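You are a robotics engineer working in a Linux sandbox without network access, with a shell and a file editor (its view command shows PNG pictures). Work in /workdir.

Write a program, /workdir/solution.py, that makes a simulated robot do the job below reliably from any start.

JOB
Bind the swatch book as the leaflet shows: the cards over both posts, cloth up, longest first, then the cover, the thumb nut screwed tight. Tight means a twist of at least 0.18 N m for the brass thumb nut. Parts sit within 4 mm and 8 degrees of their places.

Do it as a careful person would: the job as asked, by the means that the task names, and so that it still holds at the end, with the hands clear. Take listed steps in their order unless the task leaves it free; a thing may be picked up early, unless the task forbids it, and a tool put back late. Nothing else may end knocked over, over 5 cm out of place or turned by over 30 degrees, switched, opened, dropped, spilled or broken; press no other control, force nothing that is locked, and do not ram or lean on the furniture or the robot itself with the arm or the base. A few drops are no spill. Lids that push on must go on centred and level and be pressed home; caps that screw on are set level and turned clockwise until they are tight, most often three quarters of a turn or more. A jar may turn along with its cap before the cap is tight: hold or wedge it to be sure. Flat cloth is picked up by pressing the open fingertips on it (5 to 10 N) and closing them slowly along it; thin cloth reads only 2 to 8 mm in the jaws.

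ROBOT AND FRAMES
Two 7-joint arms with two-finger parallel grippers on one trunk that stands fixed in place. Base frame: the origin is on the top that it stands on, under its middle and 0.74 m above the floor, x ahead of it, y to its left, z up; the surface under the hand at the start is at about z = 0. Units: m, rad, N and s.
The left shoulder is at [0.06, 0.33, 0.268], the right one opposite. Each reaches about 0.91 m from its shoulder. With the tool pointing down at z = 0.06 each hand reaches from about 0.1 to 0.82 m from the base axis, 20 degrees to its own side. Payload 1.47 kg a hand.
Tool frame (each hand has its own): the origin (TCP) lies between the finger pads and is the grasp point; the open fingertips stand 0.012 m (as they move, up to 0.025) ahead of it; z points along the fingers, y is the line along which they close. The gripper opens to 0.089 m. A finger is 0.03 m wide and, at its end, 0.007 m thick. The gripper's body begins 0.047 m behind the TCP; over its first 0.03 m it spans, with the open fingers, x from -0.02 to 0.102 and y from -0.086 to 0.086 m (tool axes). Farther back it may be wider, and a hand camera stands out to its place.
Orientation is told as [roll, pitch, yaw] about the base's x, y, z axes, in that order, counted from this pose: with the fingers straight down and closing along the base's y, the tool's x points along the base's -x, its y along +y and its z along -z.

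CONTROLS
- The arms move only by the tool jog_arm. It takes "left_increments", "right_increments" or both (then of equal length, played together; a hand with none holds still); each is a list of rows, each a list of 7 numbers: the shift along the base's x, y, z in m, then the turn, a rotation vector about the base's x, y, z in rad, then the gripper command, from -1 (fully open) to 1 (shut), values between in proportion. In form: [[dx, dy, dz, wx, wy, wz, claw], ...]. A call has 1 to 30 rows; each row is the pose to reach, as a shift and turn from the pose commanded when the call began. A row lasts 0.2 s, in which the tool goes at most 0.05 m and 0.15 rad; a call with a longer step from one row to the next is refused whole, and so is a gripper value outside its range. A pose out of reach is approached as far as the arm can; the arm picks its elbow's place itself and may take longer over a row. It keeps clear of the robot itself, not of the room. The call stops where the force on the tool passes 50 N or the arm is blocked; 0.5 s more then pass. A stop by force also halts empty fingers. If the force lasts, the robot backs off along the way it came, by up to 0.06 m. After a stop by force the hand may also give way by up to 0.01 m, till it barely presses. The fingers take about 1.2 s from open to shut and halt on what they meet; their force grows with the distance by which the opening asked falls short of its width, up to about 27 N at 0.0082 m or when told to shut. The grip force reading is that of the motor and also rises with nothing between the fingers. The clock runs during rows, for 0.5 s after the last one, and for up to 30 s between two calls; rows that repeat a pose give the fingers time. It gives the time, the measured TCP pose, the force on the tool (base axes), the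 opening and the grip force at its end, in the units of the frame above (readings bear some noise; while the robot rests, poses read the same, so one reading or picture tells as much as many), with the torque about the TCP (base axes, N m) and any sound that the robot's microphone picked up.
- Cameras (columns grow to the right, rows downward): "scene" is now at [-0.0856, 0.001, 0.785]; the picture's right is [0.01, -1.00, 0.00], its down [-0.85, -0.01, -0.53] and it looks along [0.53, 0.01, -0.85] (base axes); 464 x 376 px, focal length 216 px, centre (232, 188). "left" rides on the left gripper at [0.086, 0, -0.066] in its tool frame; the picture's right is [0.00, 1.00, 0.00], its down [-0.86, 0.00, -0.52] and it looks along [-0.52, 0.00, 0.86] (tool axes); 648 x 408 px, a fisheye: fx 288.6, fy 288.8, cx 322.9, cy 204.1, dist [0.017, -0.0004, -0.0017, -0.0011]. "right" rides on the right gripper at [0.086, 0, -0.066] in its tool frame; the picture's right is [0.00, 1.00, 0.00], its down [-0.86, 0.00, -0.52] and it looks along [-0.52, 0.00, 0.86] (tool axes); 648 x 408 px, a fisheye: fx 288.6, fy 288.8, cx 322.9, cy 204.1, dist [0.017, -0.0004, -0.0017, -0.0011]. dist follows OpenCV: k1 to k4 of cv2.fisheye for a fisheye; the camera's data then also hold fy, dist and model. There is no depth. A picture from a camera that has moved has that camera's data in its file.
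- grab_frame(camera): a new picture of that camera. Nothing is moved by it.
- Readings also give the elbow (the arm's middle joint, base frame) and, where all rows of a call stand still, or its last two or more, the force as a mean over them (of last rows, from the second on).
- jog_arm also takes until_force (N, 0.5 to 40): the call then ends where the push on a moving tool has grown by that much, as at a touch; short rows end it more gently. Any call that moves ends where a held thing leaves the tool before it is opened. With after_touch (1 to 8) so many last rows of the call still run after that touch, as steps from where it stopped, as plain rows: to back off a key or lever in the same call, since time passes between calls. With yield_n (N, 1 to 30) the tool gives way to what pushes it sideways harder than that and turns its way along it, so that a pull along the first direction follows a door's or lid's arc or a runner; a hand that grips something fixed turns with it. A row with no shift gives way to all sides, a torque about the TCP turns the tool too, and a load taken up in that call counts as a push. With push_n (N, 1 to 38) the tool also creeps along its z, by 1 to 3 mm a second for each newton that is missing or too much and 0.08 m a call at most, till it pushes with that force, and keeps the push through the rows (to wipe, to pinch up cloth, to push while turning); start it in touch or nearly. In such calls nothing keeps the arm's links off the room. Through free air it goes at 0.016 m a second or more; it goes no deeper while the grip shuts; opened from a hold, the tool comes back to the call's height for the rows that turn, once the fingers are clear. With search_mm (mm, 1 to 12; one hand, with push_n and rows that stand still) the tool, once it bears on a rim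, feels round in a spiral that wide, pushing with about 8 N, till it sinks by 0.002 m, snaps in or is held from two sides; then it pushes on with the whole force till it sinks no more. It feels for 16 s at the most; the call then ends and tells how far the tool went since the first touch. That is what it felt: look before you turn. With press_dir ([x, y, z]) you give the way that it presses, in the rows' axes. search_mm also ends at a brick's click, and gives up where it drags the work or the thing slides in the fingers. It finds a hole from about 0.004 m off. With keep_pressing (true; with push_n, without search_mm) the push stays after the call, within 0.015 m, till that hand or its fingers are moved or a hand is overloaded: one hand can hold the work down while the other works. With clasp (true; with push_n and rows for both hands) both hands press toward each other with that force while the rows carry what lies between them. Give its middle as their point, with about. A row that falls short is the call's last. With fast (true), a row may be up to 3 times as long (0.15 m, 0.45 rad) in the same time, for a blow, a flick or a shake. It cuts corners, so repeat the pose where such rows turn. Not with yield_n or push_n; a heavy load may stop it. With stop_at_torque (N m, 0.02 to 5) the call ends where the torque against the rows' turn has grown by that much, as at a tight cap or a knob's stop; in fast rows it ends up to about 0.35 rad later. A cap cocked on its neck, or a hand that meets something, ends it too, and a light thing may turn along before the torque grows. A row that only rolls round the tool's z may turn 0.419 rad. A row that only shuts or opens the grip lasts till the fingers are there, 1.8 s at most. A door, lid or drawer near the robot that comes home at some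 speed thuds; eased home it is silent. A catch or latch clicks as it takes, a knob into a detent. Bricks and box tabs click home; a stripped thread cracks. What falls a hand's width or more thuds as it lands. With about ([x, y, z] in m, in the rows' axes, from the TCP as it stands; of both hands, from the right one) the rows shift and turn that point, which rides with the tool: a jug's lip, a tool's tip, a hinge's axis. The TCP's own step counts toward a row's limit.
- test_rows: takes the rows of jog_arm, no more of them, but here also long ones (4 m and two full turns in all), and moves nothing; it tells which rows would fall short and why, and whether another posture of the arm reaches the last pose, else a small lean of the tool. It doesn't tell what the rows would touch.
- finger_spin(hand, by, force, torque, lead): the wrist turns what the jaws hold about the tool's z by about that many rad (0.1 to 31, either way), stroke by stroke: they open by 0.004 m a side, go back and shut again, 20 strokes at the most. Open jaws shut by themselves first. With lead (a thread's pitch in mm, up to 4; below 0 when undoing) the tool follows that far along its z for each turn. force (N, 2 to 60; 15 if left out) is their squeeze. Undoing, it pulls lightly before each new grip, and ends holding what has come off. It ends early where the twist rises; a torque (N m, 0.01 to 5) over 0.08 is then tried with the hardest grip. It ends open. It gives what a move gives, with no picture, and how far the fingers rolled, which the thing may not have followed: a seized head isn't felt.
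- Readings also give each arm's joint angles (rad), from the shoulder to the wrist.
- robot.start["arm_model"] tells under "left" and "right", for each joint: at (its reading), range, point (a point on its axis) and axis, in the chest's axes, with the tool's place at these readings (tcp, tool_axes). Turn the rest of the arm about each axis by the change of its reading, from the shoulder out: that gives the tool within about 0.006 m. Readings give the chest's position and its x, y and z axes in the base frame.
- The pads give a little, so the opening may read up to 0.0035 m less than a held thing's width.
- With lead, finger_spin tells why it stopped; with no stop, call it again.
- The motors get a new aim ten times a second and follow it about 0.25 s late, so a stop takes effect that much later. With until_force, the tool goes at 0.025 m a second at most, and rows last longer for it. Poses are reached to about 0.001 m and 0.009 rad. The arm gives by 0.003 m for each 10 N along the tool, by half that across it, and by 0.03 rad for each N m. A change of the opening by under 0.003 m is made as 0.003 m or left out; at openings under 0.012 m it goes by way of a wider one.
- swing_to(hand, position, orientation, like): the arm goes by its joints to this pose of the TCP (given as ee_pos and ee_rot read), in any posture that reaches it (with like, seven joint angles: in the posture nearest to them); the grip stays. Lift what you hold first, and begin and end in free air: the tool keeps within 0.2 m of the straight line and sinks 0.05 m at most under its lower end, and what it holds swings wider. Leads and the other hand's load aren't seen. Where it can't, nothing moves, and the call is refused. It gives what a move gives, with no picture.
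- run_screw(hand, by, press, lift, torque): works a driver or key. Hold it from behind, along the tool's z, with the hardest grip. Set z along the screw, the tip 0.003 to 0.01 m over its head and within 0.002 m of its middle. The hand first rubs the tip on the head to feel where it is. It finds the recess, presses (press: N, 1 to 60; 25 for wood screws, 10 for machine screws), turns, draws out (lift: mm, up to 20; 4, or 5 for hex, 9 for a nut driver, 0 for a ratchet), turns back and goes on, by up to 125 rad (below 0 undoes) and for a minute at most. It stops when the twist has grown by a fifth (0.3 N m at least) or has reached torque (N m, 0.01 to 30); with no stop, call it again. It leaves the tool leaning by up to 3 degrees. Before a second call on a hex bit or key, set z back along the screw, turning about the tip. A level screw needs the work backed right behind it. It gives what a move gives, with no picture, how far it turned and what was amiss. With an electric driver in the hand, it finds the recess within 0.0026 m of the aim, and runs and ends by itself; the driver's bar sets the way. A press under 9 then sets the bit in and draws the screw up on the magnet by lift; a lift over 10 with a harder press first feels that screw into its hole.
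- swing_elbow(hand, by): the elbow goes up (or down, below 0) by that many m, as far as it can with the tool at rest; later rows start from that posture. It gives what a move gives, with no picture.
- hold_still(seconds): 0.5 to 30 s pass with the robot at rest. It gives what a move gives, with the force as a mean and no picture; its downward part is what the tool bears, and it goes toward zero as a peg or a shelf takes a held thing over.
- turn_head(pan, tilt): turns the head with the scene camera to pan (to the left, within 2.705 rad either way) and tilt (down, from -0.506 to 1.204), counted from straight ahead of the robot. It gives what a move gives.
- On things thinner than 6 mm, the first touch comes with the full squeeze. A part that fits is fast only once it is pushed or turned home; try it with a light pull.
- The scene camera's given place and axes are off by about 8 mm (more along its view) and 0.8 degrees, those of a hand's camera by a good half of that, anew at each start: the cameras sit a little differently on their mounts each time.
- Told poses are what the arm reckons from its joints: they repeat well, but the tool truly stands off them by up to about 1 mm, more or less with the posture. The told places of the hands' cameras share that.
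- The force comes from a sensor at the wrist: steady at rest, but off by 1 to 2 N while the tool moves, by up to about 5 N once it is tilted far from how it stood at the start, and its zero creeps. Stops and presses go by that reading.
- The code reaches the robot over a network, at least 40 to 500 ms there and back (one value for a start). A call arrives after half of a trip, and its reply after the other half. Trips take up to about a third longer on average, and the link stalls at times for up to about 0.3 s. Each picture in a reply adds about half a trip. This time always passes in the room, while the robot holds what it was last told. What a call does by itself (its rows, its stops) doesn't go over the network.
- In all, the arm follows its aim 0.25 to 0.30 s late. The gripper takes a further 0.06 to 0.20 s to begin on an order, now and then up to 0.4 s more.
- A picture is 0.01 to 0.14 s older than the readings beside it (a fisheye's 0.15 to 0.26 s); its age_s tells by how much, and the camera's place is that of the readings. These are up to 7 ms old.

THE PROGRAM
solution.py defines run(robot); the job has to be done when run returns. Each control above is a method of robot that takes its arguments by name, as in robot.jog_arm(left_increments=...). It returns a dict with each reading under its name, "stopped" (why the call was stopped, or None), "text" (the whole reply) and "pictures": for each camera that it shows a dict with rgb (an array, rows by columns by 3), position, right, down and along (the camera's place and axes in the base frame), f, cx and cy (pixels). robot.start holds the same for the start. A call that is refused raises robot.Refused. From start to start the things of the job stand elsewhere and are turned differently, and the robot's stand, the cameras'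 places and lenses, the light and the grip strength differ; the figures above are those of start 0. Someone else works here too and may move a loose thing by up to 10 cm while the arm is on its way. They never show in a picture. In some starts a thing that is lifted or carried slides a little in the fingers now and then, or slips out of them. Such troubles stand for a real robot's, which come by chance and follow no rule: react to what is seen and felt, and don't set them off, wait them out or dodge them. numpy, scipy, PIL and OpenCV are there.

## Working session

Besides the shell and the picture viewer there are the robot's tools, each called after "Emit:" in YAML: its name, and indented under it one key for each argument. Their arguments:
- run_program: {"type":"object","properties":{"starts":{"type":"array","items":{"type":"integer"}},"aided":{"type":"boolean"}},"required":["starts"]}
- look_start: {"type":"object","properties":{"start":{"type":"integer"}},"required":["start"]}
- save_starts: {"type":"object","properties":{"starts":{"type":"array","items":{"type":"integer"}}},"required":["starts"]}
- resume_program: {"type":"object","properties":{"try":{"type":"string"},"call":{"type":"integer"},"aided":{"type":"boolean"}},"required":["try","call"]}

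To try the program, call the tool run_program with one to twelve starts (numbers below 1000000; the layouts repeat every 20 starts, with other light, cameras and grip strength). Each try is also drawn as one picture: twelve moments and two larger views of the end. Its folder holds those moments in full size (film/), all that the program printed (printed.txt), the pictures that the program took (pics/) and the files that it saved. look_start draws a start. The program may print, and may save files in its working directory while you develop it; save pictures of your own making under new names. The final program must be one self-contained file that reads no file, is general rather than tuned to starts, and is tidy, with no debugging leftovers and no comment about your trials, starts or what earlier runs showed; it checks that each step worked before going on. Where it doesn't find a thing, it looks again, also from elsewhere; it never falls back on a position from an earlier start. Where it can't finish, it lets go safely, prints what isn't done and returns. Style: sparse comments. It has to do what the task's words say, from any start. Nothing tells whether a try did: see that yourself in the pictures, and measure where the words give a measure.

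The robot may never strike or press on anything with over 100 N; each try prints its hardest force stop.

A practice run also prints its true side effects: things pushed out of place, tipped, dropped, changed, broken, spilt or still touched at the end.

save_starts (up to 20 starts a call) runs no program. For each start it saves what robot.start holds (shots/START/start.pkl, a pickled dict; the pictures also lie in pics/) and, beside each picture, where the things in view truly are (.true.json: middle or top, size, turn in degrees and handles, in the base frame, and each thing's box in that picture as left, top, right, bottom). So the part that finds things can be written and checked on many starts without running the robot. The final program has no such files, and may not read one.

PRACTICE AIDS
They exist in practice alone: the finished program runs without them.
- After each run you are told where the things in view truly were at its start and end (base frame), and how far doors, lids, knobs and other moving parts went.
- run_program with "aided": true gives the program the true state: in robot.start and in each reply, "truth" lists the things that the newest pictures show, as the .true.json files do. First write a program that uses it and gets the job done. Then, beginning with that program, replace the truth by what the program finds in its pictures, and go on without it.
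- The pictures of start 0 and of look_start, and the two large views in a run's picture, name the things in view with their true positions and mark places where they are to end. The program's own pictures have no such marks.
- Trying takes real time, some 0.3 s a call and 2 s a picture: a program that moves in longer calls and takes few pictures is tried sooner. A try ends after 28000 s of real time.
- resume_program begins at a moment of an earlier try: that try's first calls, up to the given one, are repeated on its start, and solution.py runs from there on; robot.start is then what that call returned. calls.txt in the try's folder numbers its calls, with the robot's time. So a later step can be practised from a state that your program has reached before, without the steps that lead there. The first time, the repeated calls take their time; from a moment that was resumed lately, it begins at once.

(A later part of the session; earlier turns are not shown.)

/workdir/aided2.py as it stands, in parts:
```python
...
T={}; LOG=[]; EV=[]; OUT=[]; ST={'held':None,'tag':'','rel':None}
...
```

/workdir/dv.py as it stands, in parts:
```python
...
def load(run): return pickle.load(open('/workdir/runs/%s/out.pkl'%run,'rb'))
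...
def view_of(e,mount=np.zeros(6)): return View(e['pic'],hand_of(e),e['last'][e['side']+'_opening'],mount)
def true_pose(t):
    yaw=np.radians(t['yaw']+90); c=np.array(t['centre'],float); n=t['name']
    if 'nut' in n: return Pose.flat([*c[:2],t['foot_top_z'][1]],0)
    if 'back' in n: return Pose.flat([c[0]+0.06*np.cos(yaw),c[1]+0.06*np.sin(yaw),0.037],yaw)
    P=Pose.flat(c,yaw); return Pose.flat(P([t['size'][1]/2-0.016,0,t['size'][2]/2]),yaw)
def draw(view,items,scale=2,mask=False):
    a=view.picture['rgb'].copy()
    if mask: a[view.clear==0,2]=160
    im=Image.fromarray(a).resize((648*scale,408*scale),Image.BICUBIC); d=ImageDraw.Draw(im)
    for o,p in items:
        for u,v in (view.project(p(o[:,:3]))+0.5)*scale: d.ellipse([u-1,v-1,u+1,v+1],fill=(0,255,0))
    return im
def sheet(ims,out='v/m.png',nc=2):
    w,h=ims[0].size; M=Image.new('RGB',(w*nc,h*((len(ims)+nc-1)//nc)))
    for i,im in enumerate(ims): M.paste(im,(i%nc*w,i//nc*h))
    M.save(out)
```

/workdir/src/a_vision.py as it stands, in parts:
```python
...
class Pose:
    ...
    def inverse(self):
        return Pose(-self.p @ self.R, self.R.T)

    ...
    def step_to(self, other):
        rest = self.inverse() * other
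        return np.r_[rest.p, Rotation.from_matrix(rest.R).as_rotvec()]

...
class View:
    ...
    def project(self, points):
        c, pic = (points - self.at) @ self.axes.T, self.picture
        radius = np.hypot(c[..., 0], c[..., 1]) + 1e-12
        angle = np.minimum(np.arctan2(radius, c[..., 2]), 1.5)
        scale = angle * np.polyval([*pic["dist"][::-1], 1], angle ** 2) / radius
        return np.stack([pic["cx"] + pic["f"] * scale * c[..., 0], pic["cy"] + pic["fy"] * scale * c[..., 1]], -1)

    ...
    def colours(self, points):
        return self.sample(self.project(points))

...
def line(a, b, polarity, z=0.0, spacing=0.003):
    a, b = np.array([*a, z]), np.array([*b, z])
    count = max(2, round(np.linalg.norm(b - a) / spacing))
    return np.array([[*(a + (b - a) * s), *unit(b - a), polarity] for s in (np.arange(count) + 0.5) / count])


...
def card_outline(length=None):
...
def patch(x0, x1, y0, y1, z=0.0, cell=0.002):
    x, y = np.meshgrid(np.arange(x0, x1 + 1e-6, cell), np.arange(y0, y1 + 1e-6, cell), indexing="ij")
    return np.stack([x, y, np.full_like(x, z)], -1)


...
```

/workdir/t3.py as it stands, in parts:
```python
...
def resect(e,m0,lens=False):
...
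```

```bash
cd /workdir && cat > t4.py <<'E'
from dv import *
exec(open('t3.py').read().split('for s in')[0].split('M=')[1].split('\n',1)[1])
M=pickle.load(open('mounts.pkl','rb'))
M2={}
for s in (0,2,4,5,6,7,8,9):
    d=load('010_start%d'%s)
    for side,ids in (('left',(1,2,10)),('right',(6,7))):
        M2[s,side]=np.mean([resect(d[i],M[s,side])[0] for i in ids],0)
pickle.dump(M2,open('mounts2.pkl','wb'))
E
python3 t4.py; cat > t5.py <<'E'
from dv import *
M=pickle.load(open('mounts2.pkl','rb'))
HELD=np.array([0.002,0.0005,0.01,0.02,0.3,0.01])
for s in (0,7):
    d=load('010_start%d'%s)
    for i,e in enumerate(d):
        if e['tag']!='above' or 'card' not in e['what']: continue
        t=e['truth'][e['what']]; L=t['size'][1]; T=true_pose(t); m=M[s,e['side']]
        v=view_of(e,m); a,sa=fit([v],card_outline(L),T,LEVEL)
        lo=view_of(d[i+1],m); b,sb=fit([lo],card_outline(L),T,LEVEL,masked=False)
        g=lo.hand.inverse()*b
        out=[]
        for k in (2,3):
            h=view_of(d[i+k],m); c,sc=fit([h],card_outline(L),h.hand*g,HELD,masked=False); out.append((g.step_to(h.hand.inverse()*c)*[1000,1000,1000,57.3,57.3,57.3],round(sc,2)))
        print(s,e['what'][:5],e['side'][0],'above',(a.p-T.p)*1000,'low',(b.p-T.p)*1000,'%.2f'%sb,*out[0],*out[1])
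E
python3 t5.py
```

```text
0 green l above [-0.06 -0.01 -0.03] low [0.02 0.26 0.16] 0.94 [ 0.38 -0.66  0.41 -0.32  0.25  0.03] 0.84 [-0.24 -0.24  0.38 -0.23  0.3  -0.1 ] 0.87
0 orang r above [-0.83 -0.09  0.72] low [-0.16  0.37  0.44] 0.92 [ 0.27  0.11 -0.36 -0.4   0.39 -0.1 ] 0.85 [-0.41 -0.14 -0.83 -0.4   0.25 -0.05] 0.83
0 cream l above [-0.38  0.09  0.36] low [0.14 0.34 0.33] 0.96 [-0.81 -1.24 -0.56 -0.78  0.26 -0.07] 0.81 [-0.36 -0.81 -0.72 -0.73  0.16  0.04] 0.77
0 blue  l above [ 0.41 -0.07  0.31] low [0.28 0.17 0.23] 0.92 [-0.06  0.   -0.37 -0.19 -1.44  0.02] 0.83 [ 0.01  0.04 -1.48 -0.23 -1.48 -0.03] 0.78
0 yello r above [ 0.07 -0.32  0.73] low [0.04 0.41 0.55] 0.96 [ 0.38 -0.31 -0.72 -0.44  0.22  0.01] 0.87 [ 0.21 -0.45 -0.38 -0.17 -3.99  0.28] 0.82
0 purpl l above [0.13 0.08 0.37] low [0.41 0.2  0.1 ] 0.97 [ 0.09  0.06  0.12 -0.36  0.12 -0.07] 0.84 [-0.79  0.16 -0.08 -0.36  0.18 -0.07] 0.79
0 teal  r above [-0.42  0.2   0.39] low [0.07 0.2  0.3 ] 0.90 [-0.37  0.38 -0.67 -0.11 -0.18  0.02] 0.75 [ 0.46  0.25  0.02 -0.07 -0.25  0.02] 0.8
0 red s l above [ 0.7  -0.17 -0.98] low [ 0.7   0.32 -0.35] 0.90 [-0.08 -0.2  -0.21  0.11  0.21  0.07] 0.73 [-0.19  0.03 -0.09 -0.02  0.27  0.04] 0.8
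0 pink  l above [ 0.25  0.32 -0.87] low [ 0.28  0.33 -0.27] 0.94 [ 1.29  0.09 -0.78  0.02 -0.58 -0.08] 0.86 [ 1.25  0.26 -1.28  0.13 -0.79  0.02] 0.83
7 green l above [-0.05  0.11  0.08] low [-0.29  0.31 -0.1 ] 0.93 [ 0.52 -0.24 -0.17 -0.25  0.25  0.01] 0.79 [ 0.34  0.03 -0.11 -0.23  0.25  0.03] 0.81
7 orang r above [-0.68  0.15  0.68] low [-0.7   0.69  0.42] 0.88 [ 0.4   0.43  0.24 -0.41  0.12 -0.18] 0.79 [ 1.42  0.02  0.02 -0.49  0.11 -0.26] 0.79
7 cream l above [-0.39  0.31  0.2 ] low [-0.51  0.09  0.14] 0.84 [ 0.11  0.43  0.31  0.26  0.02 -0.07] 0.61 [ 0.69  0.17 -0.15  0.17  0.25 -0.02] 0.74
7 blue  l above [ 0.06 -0.29  0.42] low [ 0.82 -0.16  0.43] 0.91 [ 0.06  0.5  -0.71  0.25  0.27 -0.13] 0.87 [ 0.03  0.33 -0.76  0.29  0.21 -0.02] 0.82
7 yello r above [0.57 0.42 0.83] low [0.23 0.53 0.52] 1.00 [ 0.18 -0.07  0.2  -0.42  0.04 -0.13] 0.79 [ 0.21 -0.08 -0.38 -0.71  0.1  -0.21] 0.78
7 purpl l above [-0.   -0.34  0.55] low [0.55 0.22 0.63] 0.84 [ 0.5  -0.78 -1.08 -0.22  0.18 -0.05] 0.82 [ 0.27 -0.55 -1.21 -0.24  0.19 -0.05] 0.78
7 teal  r above [0.11 0.65 1.15] low [0.33 0.17 0.57] 0.90 [ 0.05  0.53 -0.08 -0.45  0.12 -0.18] 0.69 [-0.07  0.32 -0.13 -0.37  0.19 -0.13] 0.75
7 red s l above [ 0.19 -0.41 -0.36] low [ 0.92 -0.16 -0.11] 0.88 [-0.07 -0.01  0.53 -0.01  0.22 -0.19] 0.77 [-0.14  0.29 -0.38  0.06  0.27 -0.27] 0.78
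7 pink  l above [ 0.04 -0.13 -0.35] low [ 0.34  0.13 -0.32] 0.90 [ 1.15  0.13 -1.09  0.37 -0.24 -0.09] 0.86 [ 1.13  0.31 -1.4   0.3  -0.35 -0.07] 0.79
```

```bash
cd /workdir && cat > t6.py <<'E'
from dv import *
M=pickle.load(open('mounts2.pkl','rb'))
HELD=np.array([0.002,0.0005,0.01,0.02,0.3,0.01])
ims=[]
for s,i in ((7,16),(0,40),(0,58)):
    d=load('010_start%d'%s); e=d[i]
    t=e['truth'][e['what']]; L=t['size'][1]; T=true_pose(t); m=M[s,e['side']]
    lo=view_of(d[i+1],m); b,sb=fit([lo],card_outline(L),T,LEVEL,masked=False); g=lo.hand.inverse()*b
    for k in (1,2,3):
        h=view_of(d[i+k],m); c,sc=fit([h],card_outline(L),h.hand*g,HELD,masked=False)
        ims.append(draw(h,[(card_outline(L),c)],scale=4).crop((4*240,4*200,4*400,4*340)))
        print(s,i,k,(h.hand.inverse()*c).p*1000,h.hand.p*1000,d[i+k]['last'][e['side']+'_ee_rot'],h.hand.inverse()(h.picture['position'])*1000, h.hand.R.T@h.picture['along']*100)
sheet(ims,nc=3)
E
python3 t6.py
```

```text
7 16 1 [  6.92   0.88 -12.98] [ 480.9 -190.2   53.3] [0.002, -0.002, -0.002] [-86.37  -0.54  66.47] [ 51.55  -0.06 -85.68]
7 16 2 [  7.27   1.31 -12.66] [ 481.1 -190.7  129.5] [0.0, -0.002, -0.002] [-86.27  -0.07  66.57] [ 51.58   0.08 -85.66]
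7 16 3 [  8.29   0.9  -12.88] [431.7 -10.1 129.8] [0.002, -0.002, 0.0] [-85.37  -0.17  66.27] [ 51.69  -0.19 -85.61]
0 40 1 [  7.58  -0.09 -13.43] [480.3 220.3  53.5] [0.0, -0.002, -0.002] [-86.77   0.13  65.87] [ 51.68  -0.24 -85.61]
0 40 2 [  7.67  -0.02 -13.29] [479.8 219.5 129.7] [0.0, -0.002, -0.002] [-86.67   0.13  66.17] [ 51.65  -0.22 -85.62]
0 40 3 [  6.8    0.07 -13.49] [433.1  39.8 130.1] [0.0, -0.002, -0.002] [-87.57   0.22  65.98] [ 51.68  -0.22 -85.61]
0 58 1 [  7.61   0.06 -13.2 ] [480.7 135.3  52.9] [0.0, 0.0, -0.002] [-87.1    0.03  66.  ] [ 51.74  -0.2  -85.57]
0 58 2 [  8.87   0.14 -13.95] [480.4 134.6 129.4] [0.0, -0.002, -0.002] [-86.47   0.43  66.47] [ 51.59  -0.22 -85.66]
0 58 3 [  8.83   0.31 -14.45] [432.5  39.5 129.7] [0.0, 0.0, -0.002] [-86.8    0.63  65.9 ] [ 51.75  -0.22 -85.57]
```

View /workdir/v/m.png

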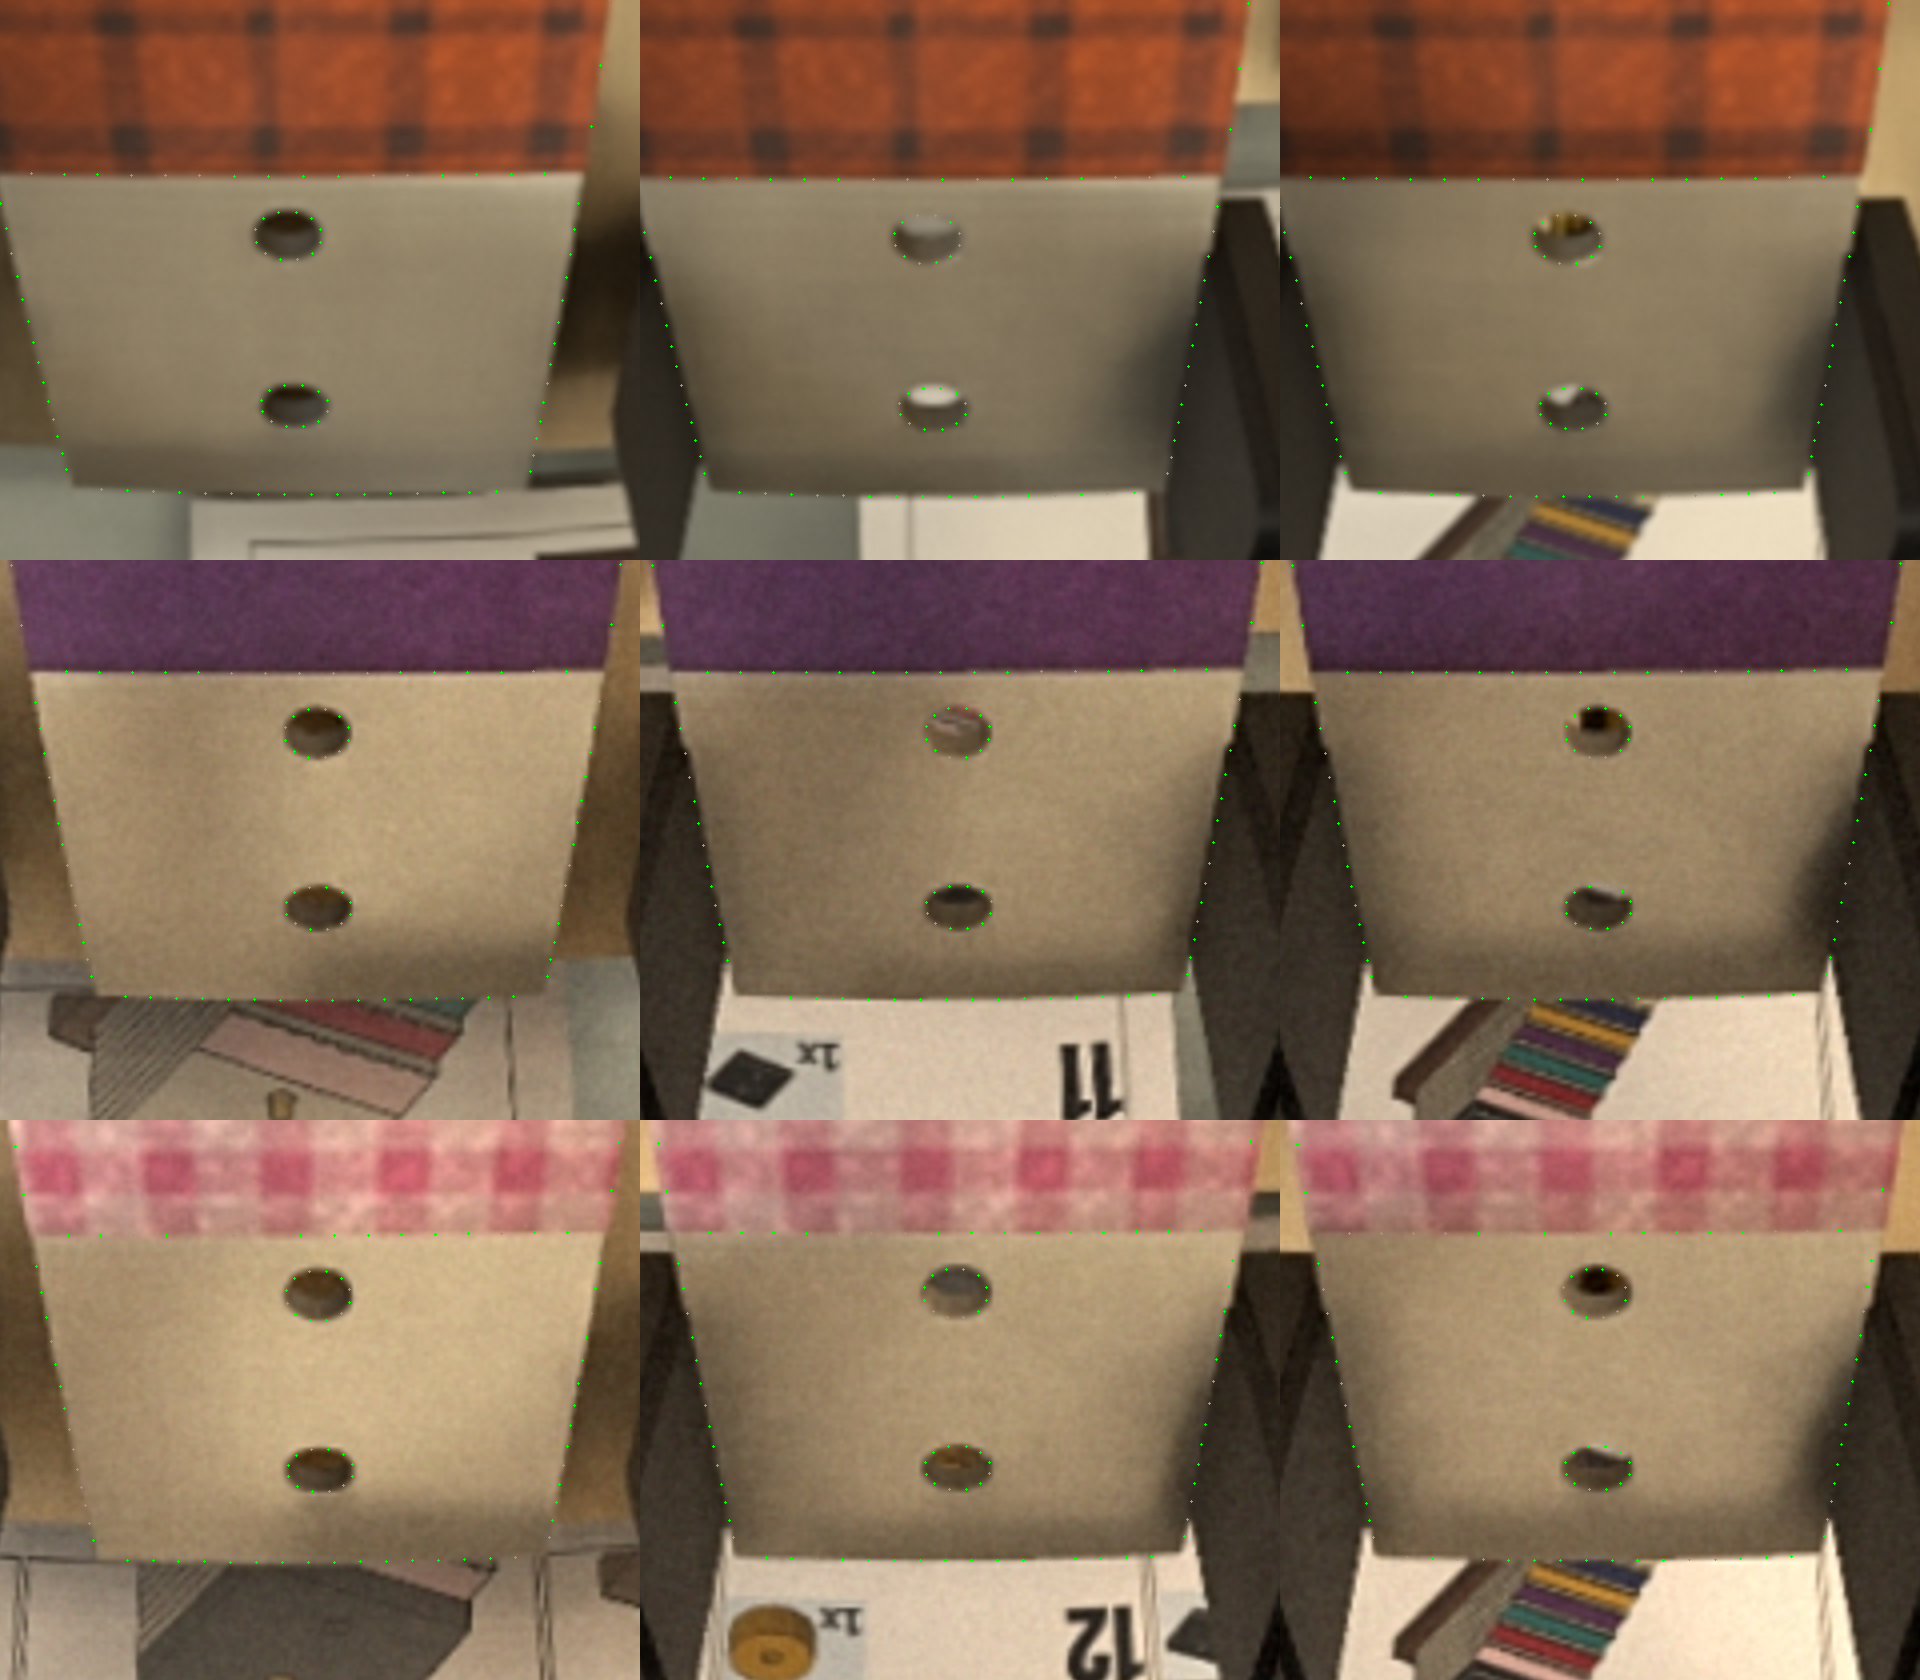

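```bash
cd /workdir && cat > t7.py <<'E'
from dv import *
M=pickle.load(open('mounts2.pkl','rb'))
w,h,t=BOOK_WIDTH/2,BOOK_HEAD,BOOK_HEAD-BOOK_LENGTH
O=np.vstack([line((h,-w),(h,w),-1,spacing=0.01),line((h,w),(t,w),-1,spacing=0.01),line((t,w),(t,-w),-1,spacing=0.01),line((t,-w),(h,-w),-1,spacing=0.01),arc(0,0.003,0,POST_HEIGHT,count=6),arc(PIN,0.0001,0,PIN_HEIGHT,count=1)])
ims=[]
for s,i in ((0,2),(0,15),(0,45),(4,7),(4,21),(4,69)):
    d=load('010_start%d'%s); e=d[i]; v=view_of(e,M[s,e['side']]); T=true_pose(e['truth']['swatch book back'])
    u=v.project(T([0,0,0]))[0]
    ims.append(draw(v,[(O,T)],scale=3).crop((3*int(u-107),0,3*int(u+107),3*300)))
sheet(ims,nc=3)
E
python3 t7.py
```

```text
(no output)
```

View /workdir/v/m.png

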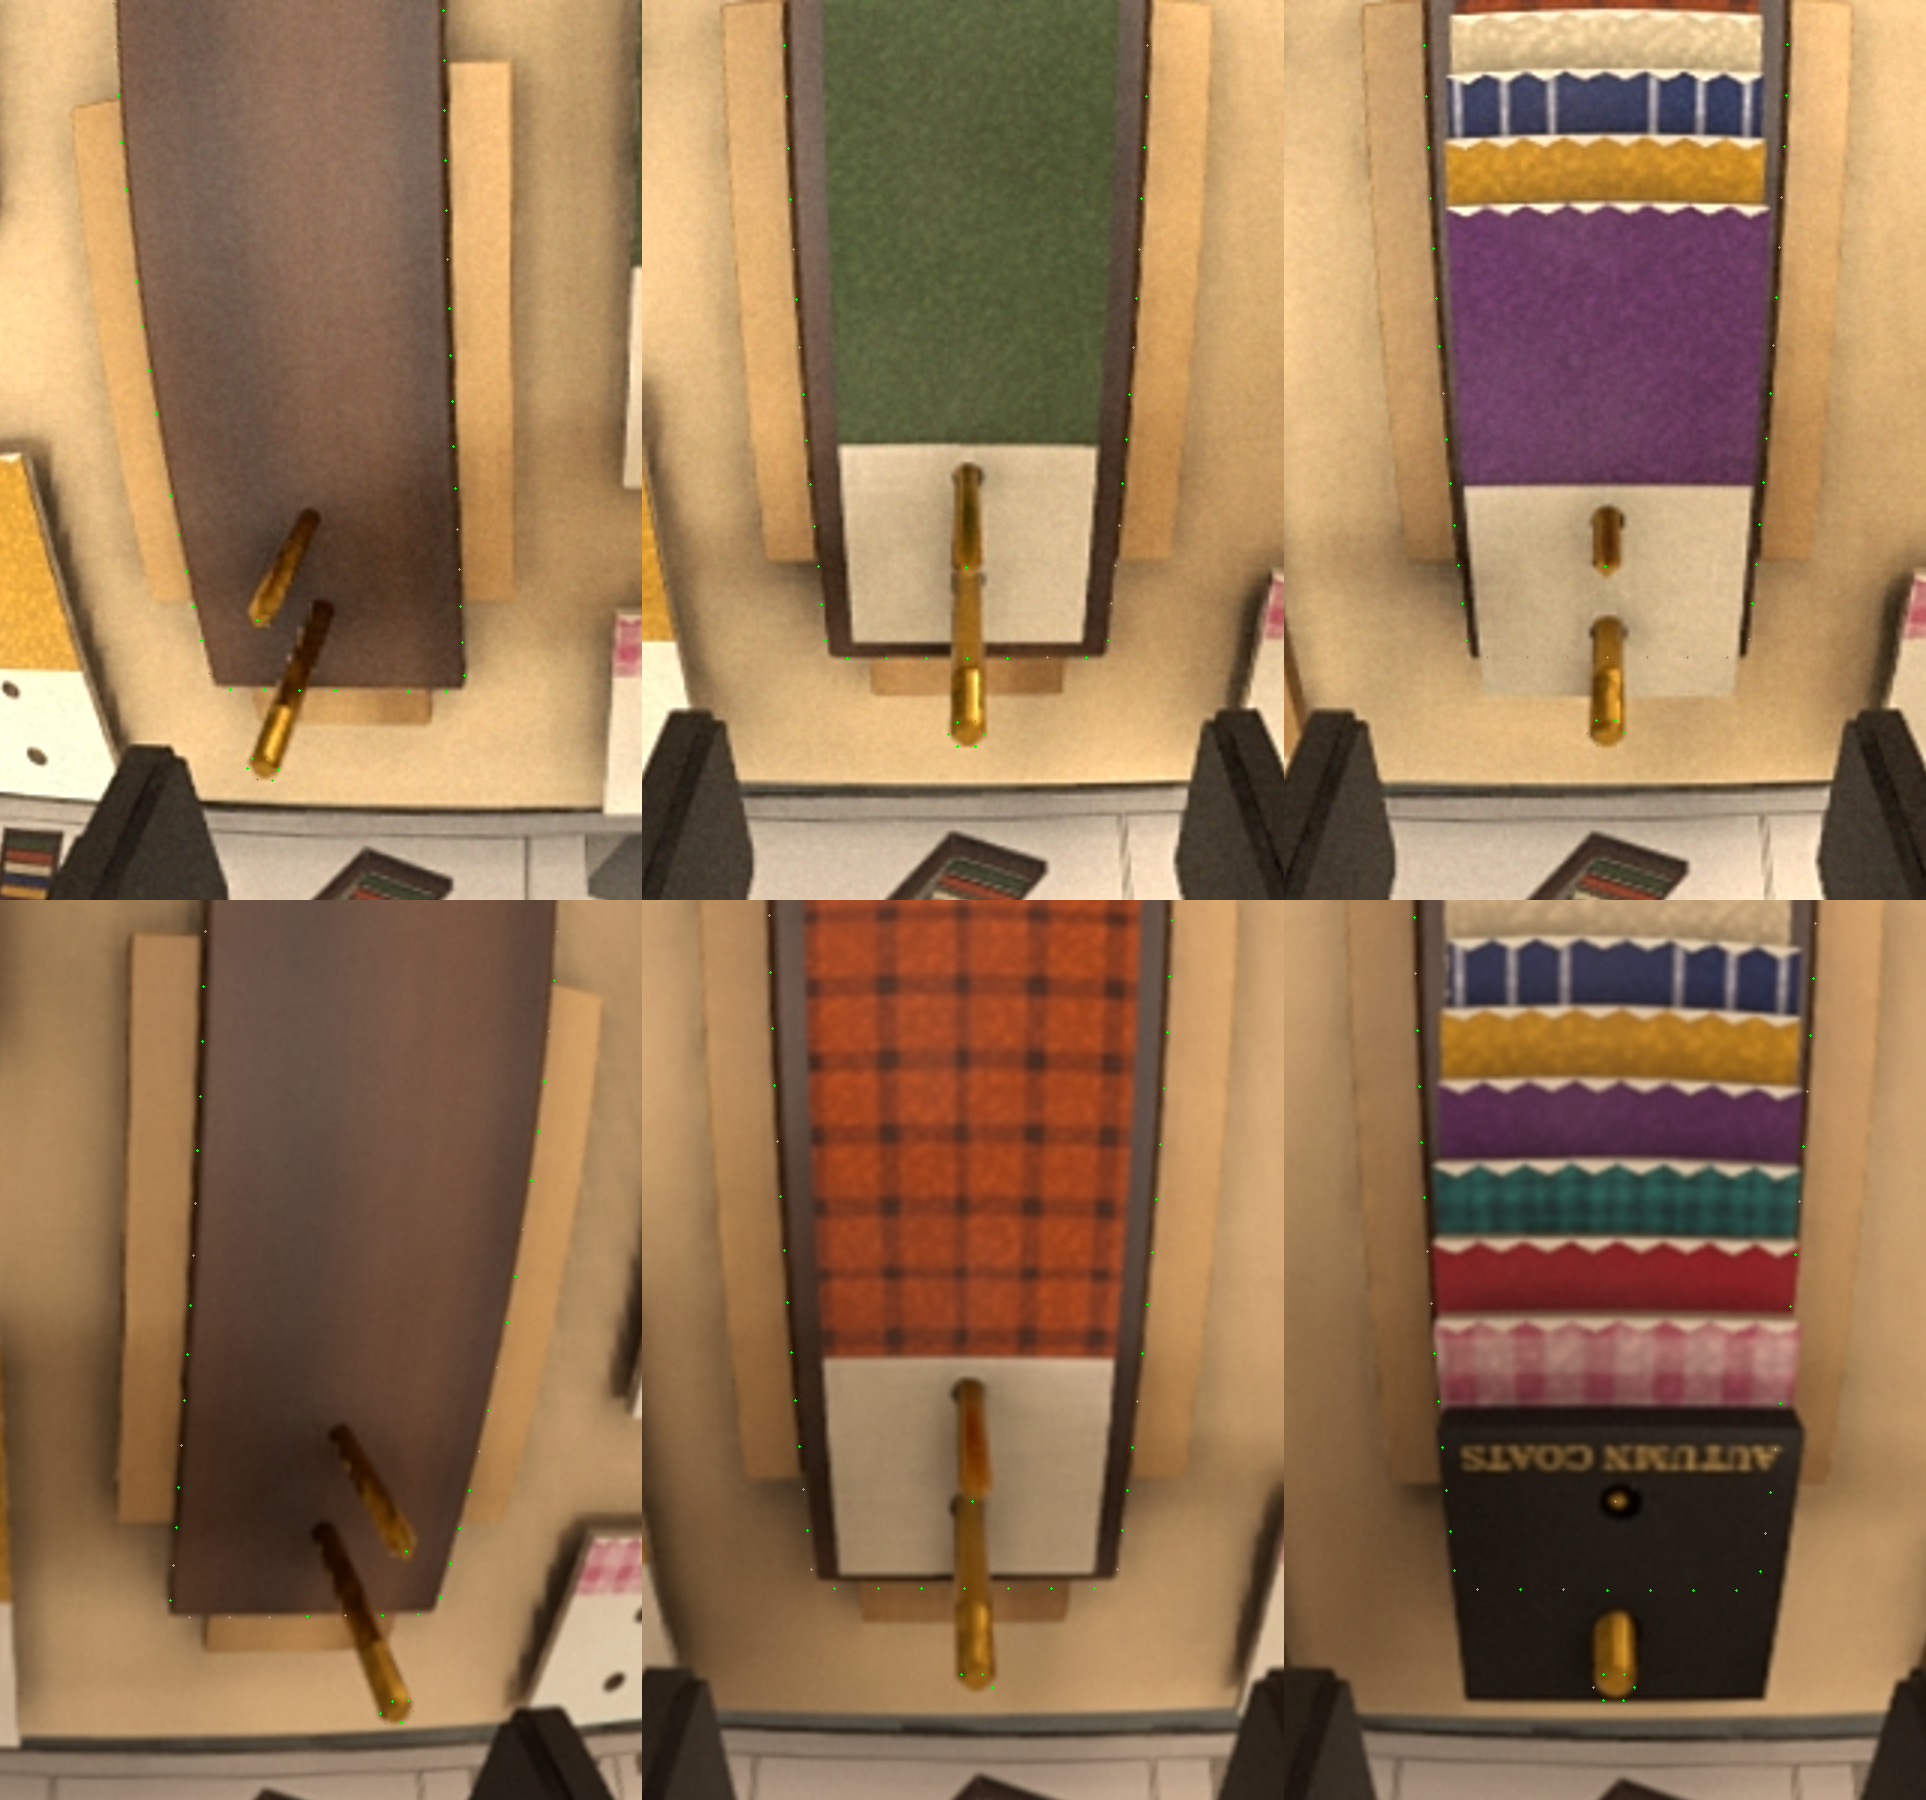

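```bash
cd /workdir && cat > t8.py <<'E'
from dv import *
M=pickle.load(open('mounts2.pkl','rb'))
rows=[]
for s in (0,2,4,5,6,7,8,9):
    d=load('010_start%d'%s); r=[]
    for n,t in d[0]['truth'].items():
        if 'card' not in n: continue
        side='left' if t['centre'][1]>d[0]['truth']['swatch book back']['centre'][1] else 'right'
        e=d[0 if side=='left' else 5]; v=view_of(e,M[s,side])
        p,_=fit([v],card_outline(),true_pose(t),LEVEL)
        r.append(v.colours(p(patch(-0.165,0.025,-0.036,0.036,cell=0.001))).clip(0,255).astype(np.uint8))
    rows.append(np.hstack(r))
a=np.vstack([np.hstack(rows[i:i+2]) for i in range(0,8,2)])
Image.fromarray(a).resize((int(a.shape[1]*1.5),int(a.shape[0]*1.5)),Image.BICUBIC).save('v/m.png')
E
python3 t8.py
```

```text
(no output)
```

View /workdir/v/m.png

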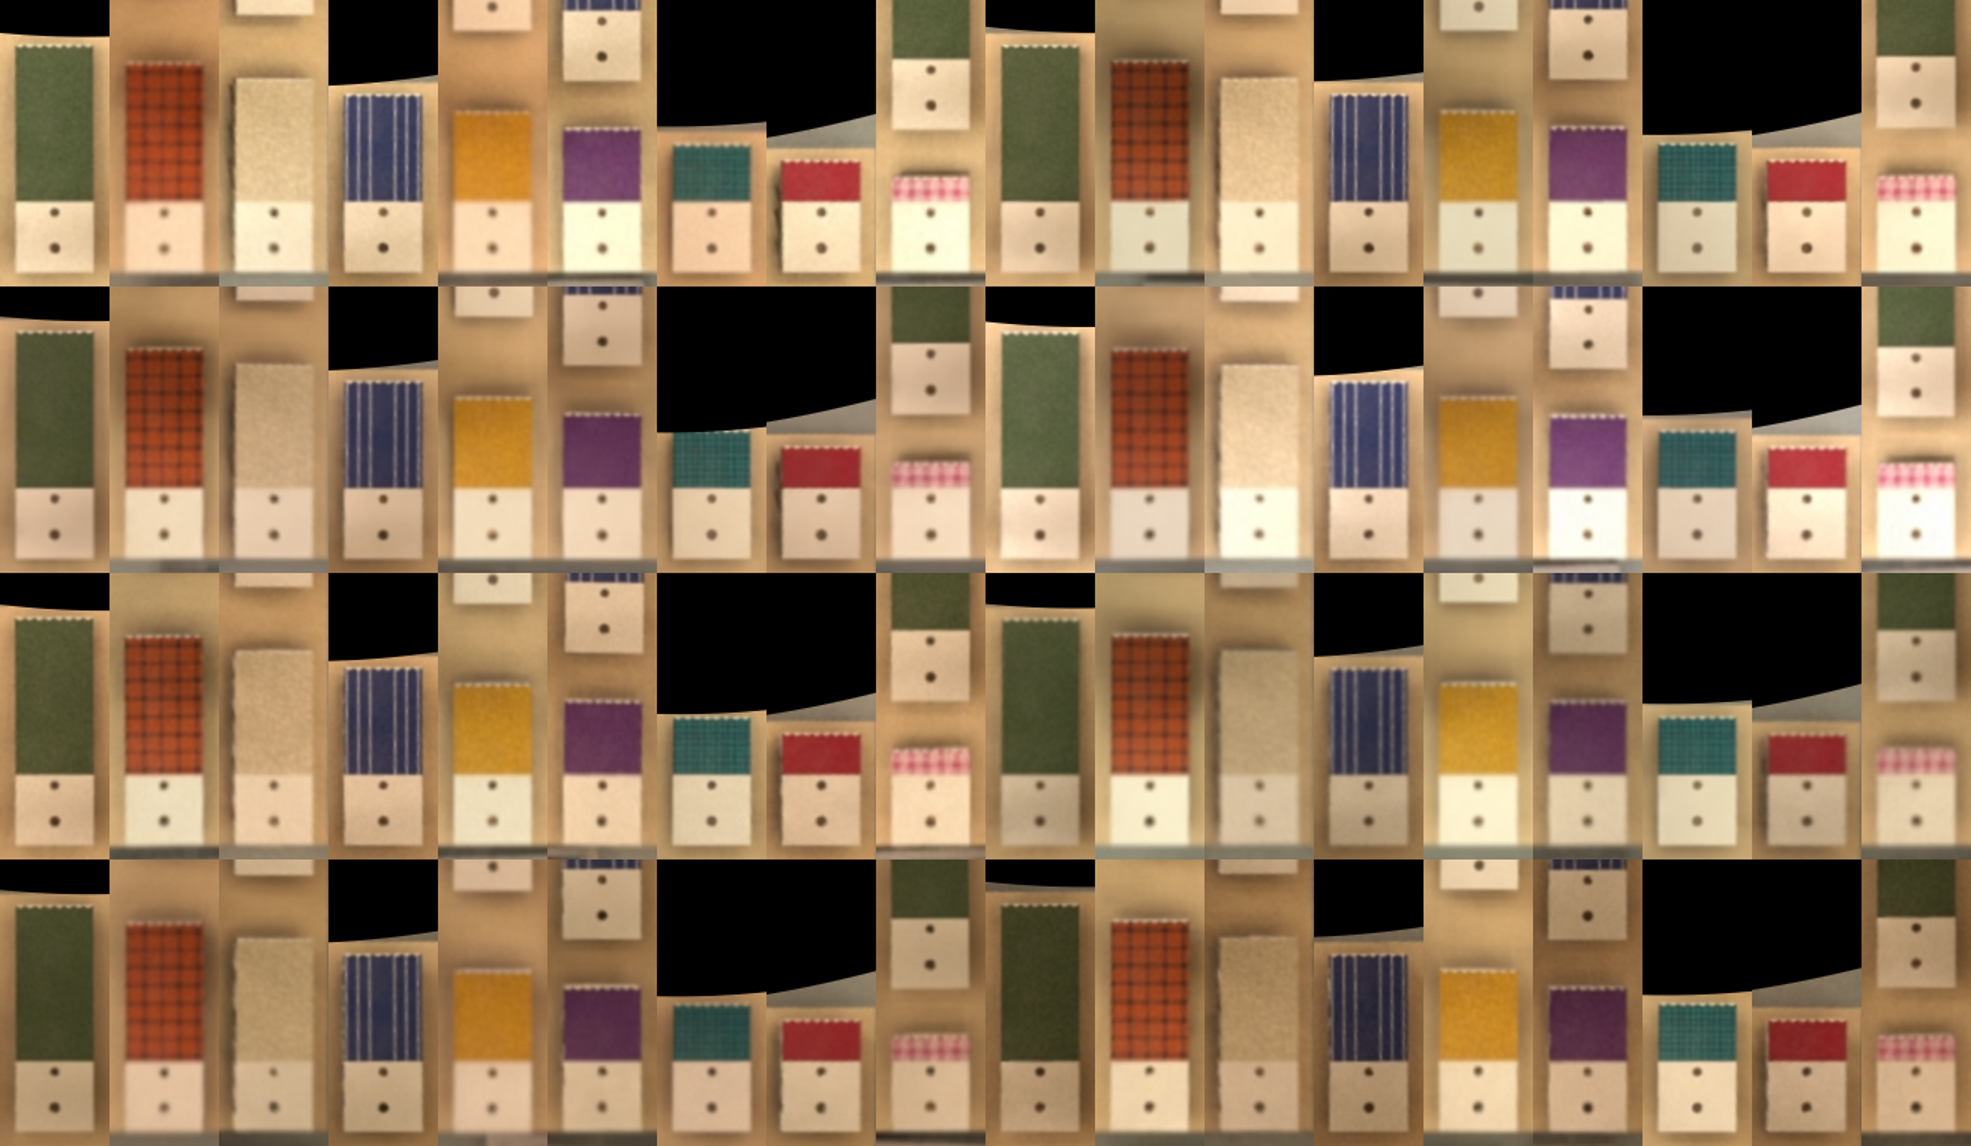

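```bash
cd /workdir && python3 -c "
from dv import *
for s in (0,5):
  d=load('010_start%d'%s)
  for e in d:
    if e['tag'] in('above','survey') or e['tag']=='over' and ('green' in e['what'] or 'nut' in e['what']):
        l=e['last']; print(e['side'],l[e['side']+'_ee_pos'],[(v) for k,v in l.items() if 'allow' in k],l[e['side']+'_joint angles'][6])
print(d[11]['last']['text']); print(d[14]['last']['text'])
st=pickle.load(open('shots/0/start.pkl','rb')); print(st.keys()); print(st['arm_model']['right'])
"; cat runs/009_start1/solution.py | tail -40
```

```text
left [0.3795, 0.1591, 0.2601] [[1.396, -5.76]] -2.375
right [0.38, -0.0795, 0.26] [[5.585, -0.698]] -2.45
left [0.3849, 0.1347, 0.135] [[1.222, -5.585]] -2.164
left [0.4333, 0.0395, 0.1298] [[1.222, -5.411]] -2.15
right [0.4811, -0.1396, 0.1337] [[6.283, -0.175]] -2.794
left [0.4812, 0.3049, 0.135] [[0.698, -6.109]] -2.477
left [0.3513, 0.2197, 0.1346] [[1.047, -6.283]] -2.119
right [0.4813, -0.0546, 0.1346] [[6.283, -0.349]] -2.705
left [0.4806, 0.2199, 0.1354] [[0.873, -5.934]] -2.255
right [0.319, -0.0548, 0.1349] [[5.411, -0.873]] -2.236
left [0.3067, 0.3046, 0.1347] [[1.047, -6.283]] -2.243
left [0.4804, 0.135, 0.1345] [[1.047, -5.585]] -2.093
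right [0.2847, -0.1396, 0.1353] [[6.283, -1.396]] -2.227
right [0.3599, -0.2244, 0.1351] [[6.283, -1.047]] -2.534
right [0.4395, 0.0394, 0.1304] [[6.109, -0.524]] -2.517
left [0.3799, 0.1098, 0.2597] [[0.698, -5.585]] -2.405
right [0.3802, -0.1299, 0.26] [[5.585, -1.396]] -2.279
left [0.3853, 0.0854, 0.1353] [[1.222, -5.411]] -2.375
left [0.4332, -0.0102, 0.13] [[0.524, -6.109]] -2.69
right [0.4814, -0.1902, 0.1349] [[5.76, -1.047]] -2.143
left [0.4798, 0.2551, 0.1326] [[0.873, -5.934]] -2.709
left [0.3515, 0.1695, 0.1347] [[1.222, -5.76]] -2.059
right [0.4805, -0.1047, 0.1349] [[5.585, -1.222]] -1.991
left [0.4809, 0.1697, 0.1346] [[1.047, -5.76]] -2.243
right [0.3184, -0.1048, 0.1347] [[5.411, -1.571]] -1.751
left [0.3066, 0.2551, 0.1351] [[1.047, -6.283]] -2.124
left [0.4804, 0.085, 0.1349] [[1.222, -5.411]] -2.093
right [0.2845, -0.1901, 0.1351] [[6.283, -1.396]] -1.895
right [0.3591, -0.2757, 0.1348] [[6.283, -1.047]] -2.229
right [0.4392, -0.0095, 0.1299] [[5.236, -1.396]] -1.922
time_s: 49.7
left_ee_pos: [0.3854, 0.0853, 0.0532]
left_ee_rot: [0.002, 0.0, 0.0]
left_force: [0.3, 0.2, -0.1]
left_wrist_torque: [-0.04, 0.03, -0.01]
left_opening: 0.07
left_finger_force: 0.0
left_joint angles: [1.632, 0.218, -0.96, 2.466, 0.33, 0.574, -2.738]
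left_elbow: [0.0969, 0.235, 0.5481]
right_ee_pos: [0.34, -0.3403, 0.2204]
right_ee_rot: [-0.002, 0.002, 0.002]
right_force: [0.0, 0.1, -0.2]
right_wrist_torque: [-0.01, 0.0, 0.0]
right_opening: 0.0888
right_finger_force: 0.0
right_joint angles: [1.222, -1.239, -0.88, 2.564, -0.819, 1.628, -2.356]
right_elbow: [0.007, -0.594, 0.3951]
left joints allow a turn about the tool's z of: [0.349, -5.411]
chest position: [0.0001, -0.0, 0.2678]
chest axes: [[1.0, 0.0, 0.0], [0.0, 1.0, 0.0], [0.0, 0.0, 1.0]]
head pan, tilt: [-0.094, 1.031]
time_s: 107.7
left_ee_pos: [0.413, -0.0108, 0.0848]
left_ee_rot: [-0.002, 0.169, 0.03]
left_force: [1.4, 0.4, -0.6]
left_wrist_torque: [-0.06, 0.01, 0.0]
left_opening: 0.052
left_finger_force: 28.1
left_joint angles: [1.391, 0.452, -0.73, 1.993, 0.492, 0.993, -2.728]
left_elbow: [0.123, 0.1761, 0.515]
right_ee_pos: [0.3401, -0.3403, 0.2204]
right_ee_rot: [0.0, 0.002, 0.002]
right_force: [0.0, 0.2, 0.2]
right_wrist_torque: [-0.03, -0.01, 0.0]
right_opening: 0.0888
right_finger_force: 0.0
right_joint angles: [1.22, -1.237, -0.88, 2.564, -0.817, 1.627, -2.358]
right_elbow: [0.007, -0.5938, 0.396]
left joints allow a turn about the tool's z of: [0.349, -6.109]
chest position: [0.0001, -0.0, 0.2678]
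chest axes: [[1.0, 0.0, 0.0], [0.0, 1.0, 0.0], [0.0, 0.0, 1.0]]
head pan, tilt: [-0.094, 1.031]
dict_keys(['stopped', 'text', 'time_s', 'left_ee_pos', 'left_ee_rot', 'left_force', 'left_wrist_torque', 'left_opening', 'left_finger_force', 'left_joint angles', 'left_elbow', 'right_ee_pos', 'right_ee_rot', 'right_force', 'right_wrist_torque', 'right_opening', 'right_finger_force', 'right_joint angles', 'right_elbow', 'chest position', 'chest axes', 'head pan, tilt', 'pictures', 'arm_model'])
{'at': [0.78435, -0.26372, -0.12217, 1.96454, -0.03211, 1.43885, -2.47121], 'range': [[-3.05433, 3.05433], [-2.02458, 2.05949], [-3.05433, 3.05433], [-0.05236, 3.15905], [-3.05433, 3.05433], [-1.65806, 3.10669], [-3.05433, 3.05433]], 'point': [[0.06, -0.33, 0.0], [0.06, -0.33, 0.0], [0.0059, -0.3839, 0.2829], [0.0461, -0.3529, 0.2965], [0.3216, -0.1375, 0.3282], [0.3216, -0.1375, 0.3282], [0.3811, -0.0903, 0.2312]], 'axis': [[0.0, 0.0, 1.0], [-0.7064, 0.7079, 0.0], [-0.1845, -0.1841, 0.9654], [-0.6178, 0.7857, 0.0318], [0.7766, 0.6161, -0.1316], [-0.6215, 0.7835, 0.0], [0.0, 0.0, -1.0]], 'slides': [False, False, False, False, False, False, False], 'tcp': [0.3812, -0.0903, 0.0814], 'tool_axes': [[-1.0, -0.0003, 0.0], [-0.0003, 1.0, 0.0], [0.0, 0.0, -1.0]]}
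import numpy as np, pickle, time
from scipy.spatial.transform import Rotation as Rot
R0=np.diag([-1.,1.,-1.])
def rot_of(rpy): return Rot.from_euler('xyz',rpy).as_matrix()@R0
class Arm:
    def __init__(s,robot,side):
        s.r=robot; s.side=side; s.last=robot.start
        s.p=np.array(robot.start[side+'_ee_pos']); s.R=rot_of(robot.start[side+'_ee_rot']); s.g=-1+2*(1-min(robot.start[side+'_opening'],0.089)/0.089)
    def go(s,p=None,rpy=None,g=None,step=0.04,hold=0,**kw):
        p=s.p if p is None else np.array(p,float); R=s.R if rpy is None else rot_of(rpy); g=s.g if g is None else g
        d=p-s.p; w=Rot.from_matrix(R@s.R.T).as_rotvec()
        n=max(1,int(np.ceil(max(np.linalg.norm(d)/step,np.linalg.norm(w)/0.13))))
        rows=[[*(d*(i/n)),*(w*(i/n)),g] for i in range(1,n+1)]
        rows+=[rows[-1]]*hold
        r=s.r.jog_arm(**{s.side+'_increments':[[float(x) for x in q] for q in rows]},**kw)
        s.p,s.R,s.g,s.last=p,R,g,r
        if r['stopped']:
            s.p=np.array(r[s.side+'_ee_pos']); s.R=rot_of(r[s.side+'_ee_rot'])
        print(s.side,np.round(p,4),'->',r[s.side+'_ee_pos'],r[s.side+'_ee_rot'],'F',r[s.side+'_force'],'T',r[s.side+'_wrist_torque'],'op',r[s.side+'_opening'],r[s.side+'_finger_force'],r['stopped'],r['time_s'],list(r['pictures']))
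        return r
def G(w): return 1-2*w/0.089
def run(robot):
    import builtins
    a=Arm(robot,'right')
    robot.grab_frame(camera='right')
    log=[]
    def show(r):
        t=[t for t in r['truth'] if 'nut' in t['name'] or 'back' in t['name']]
        log.append('%s %s %s %s %s %s'%(r['right_ee_rot'][2],r['right_force'],r['right_wrist_torque'],r['right_opening'],r['text'].split('head pan')[1][22:].replace('\n',' / '),[(q['centre'],q['yaw']) for q in t]))
    for s in range(3):
        a.go(rpy=[0,0,2.4],g=G(0.042)); a.go(g=1,hold=1)
        for k in range(1,12):
            r=a.go(rpy=[0,0,2.4-0.15*k],hold=2); show(r)
        show(a.go(g=G(0.042),hold=1))
    print('\n'.join(log))
```

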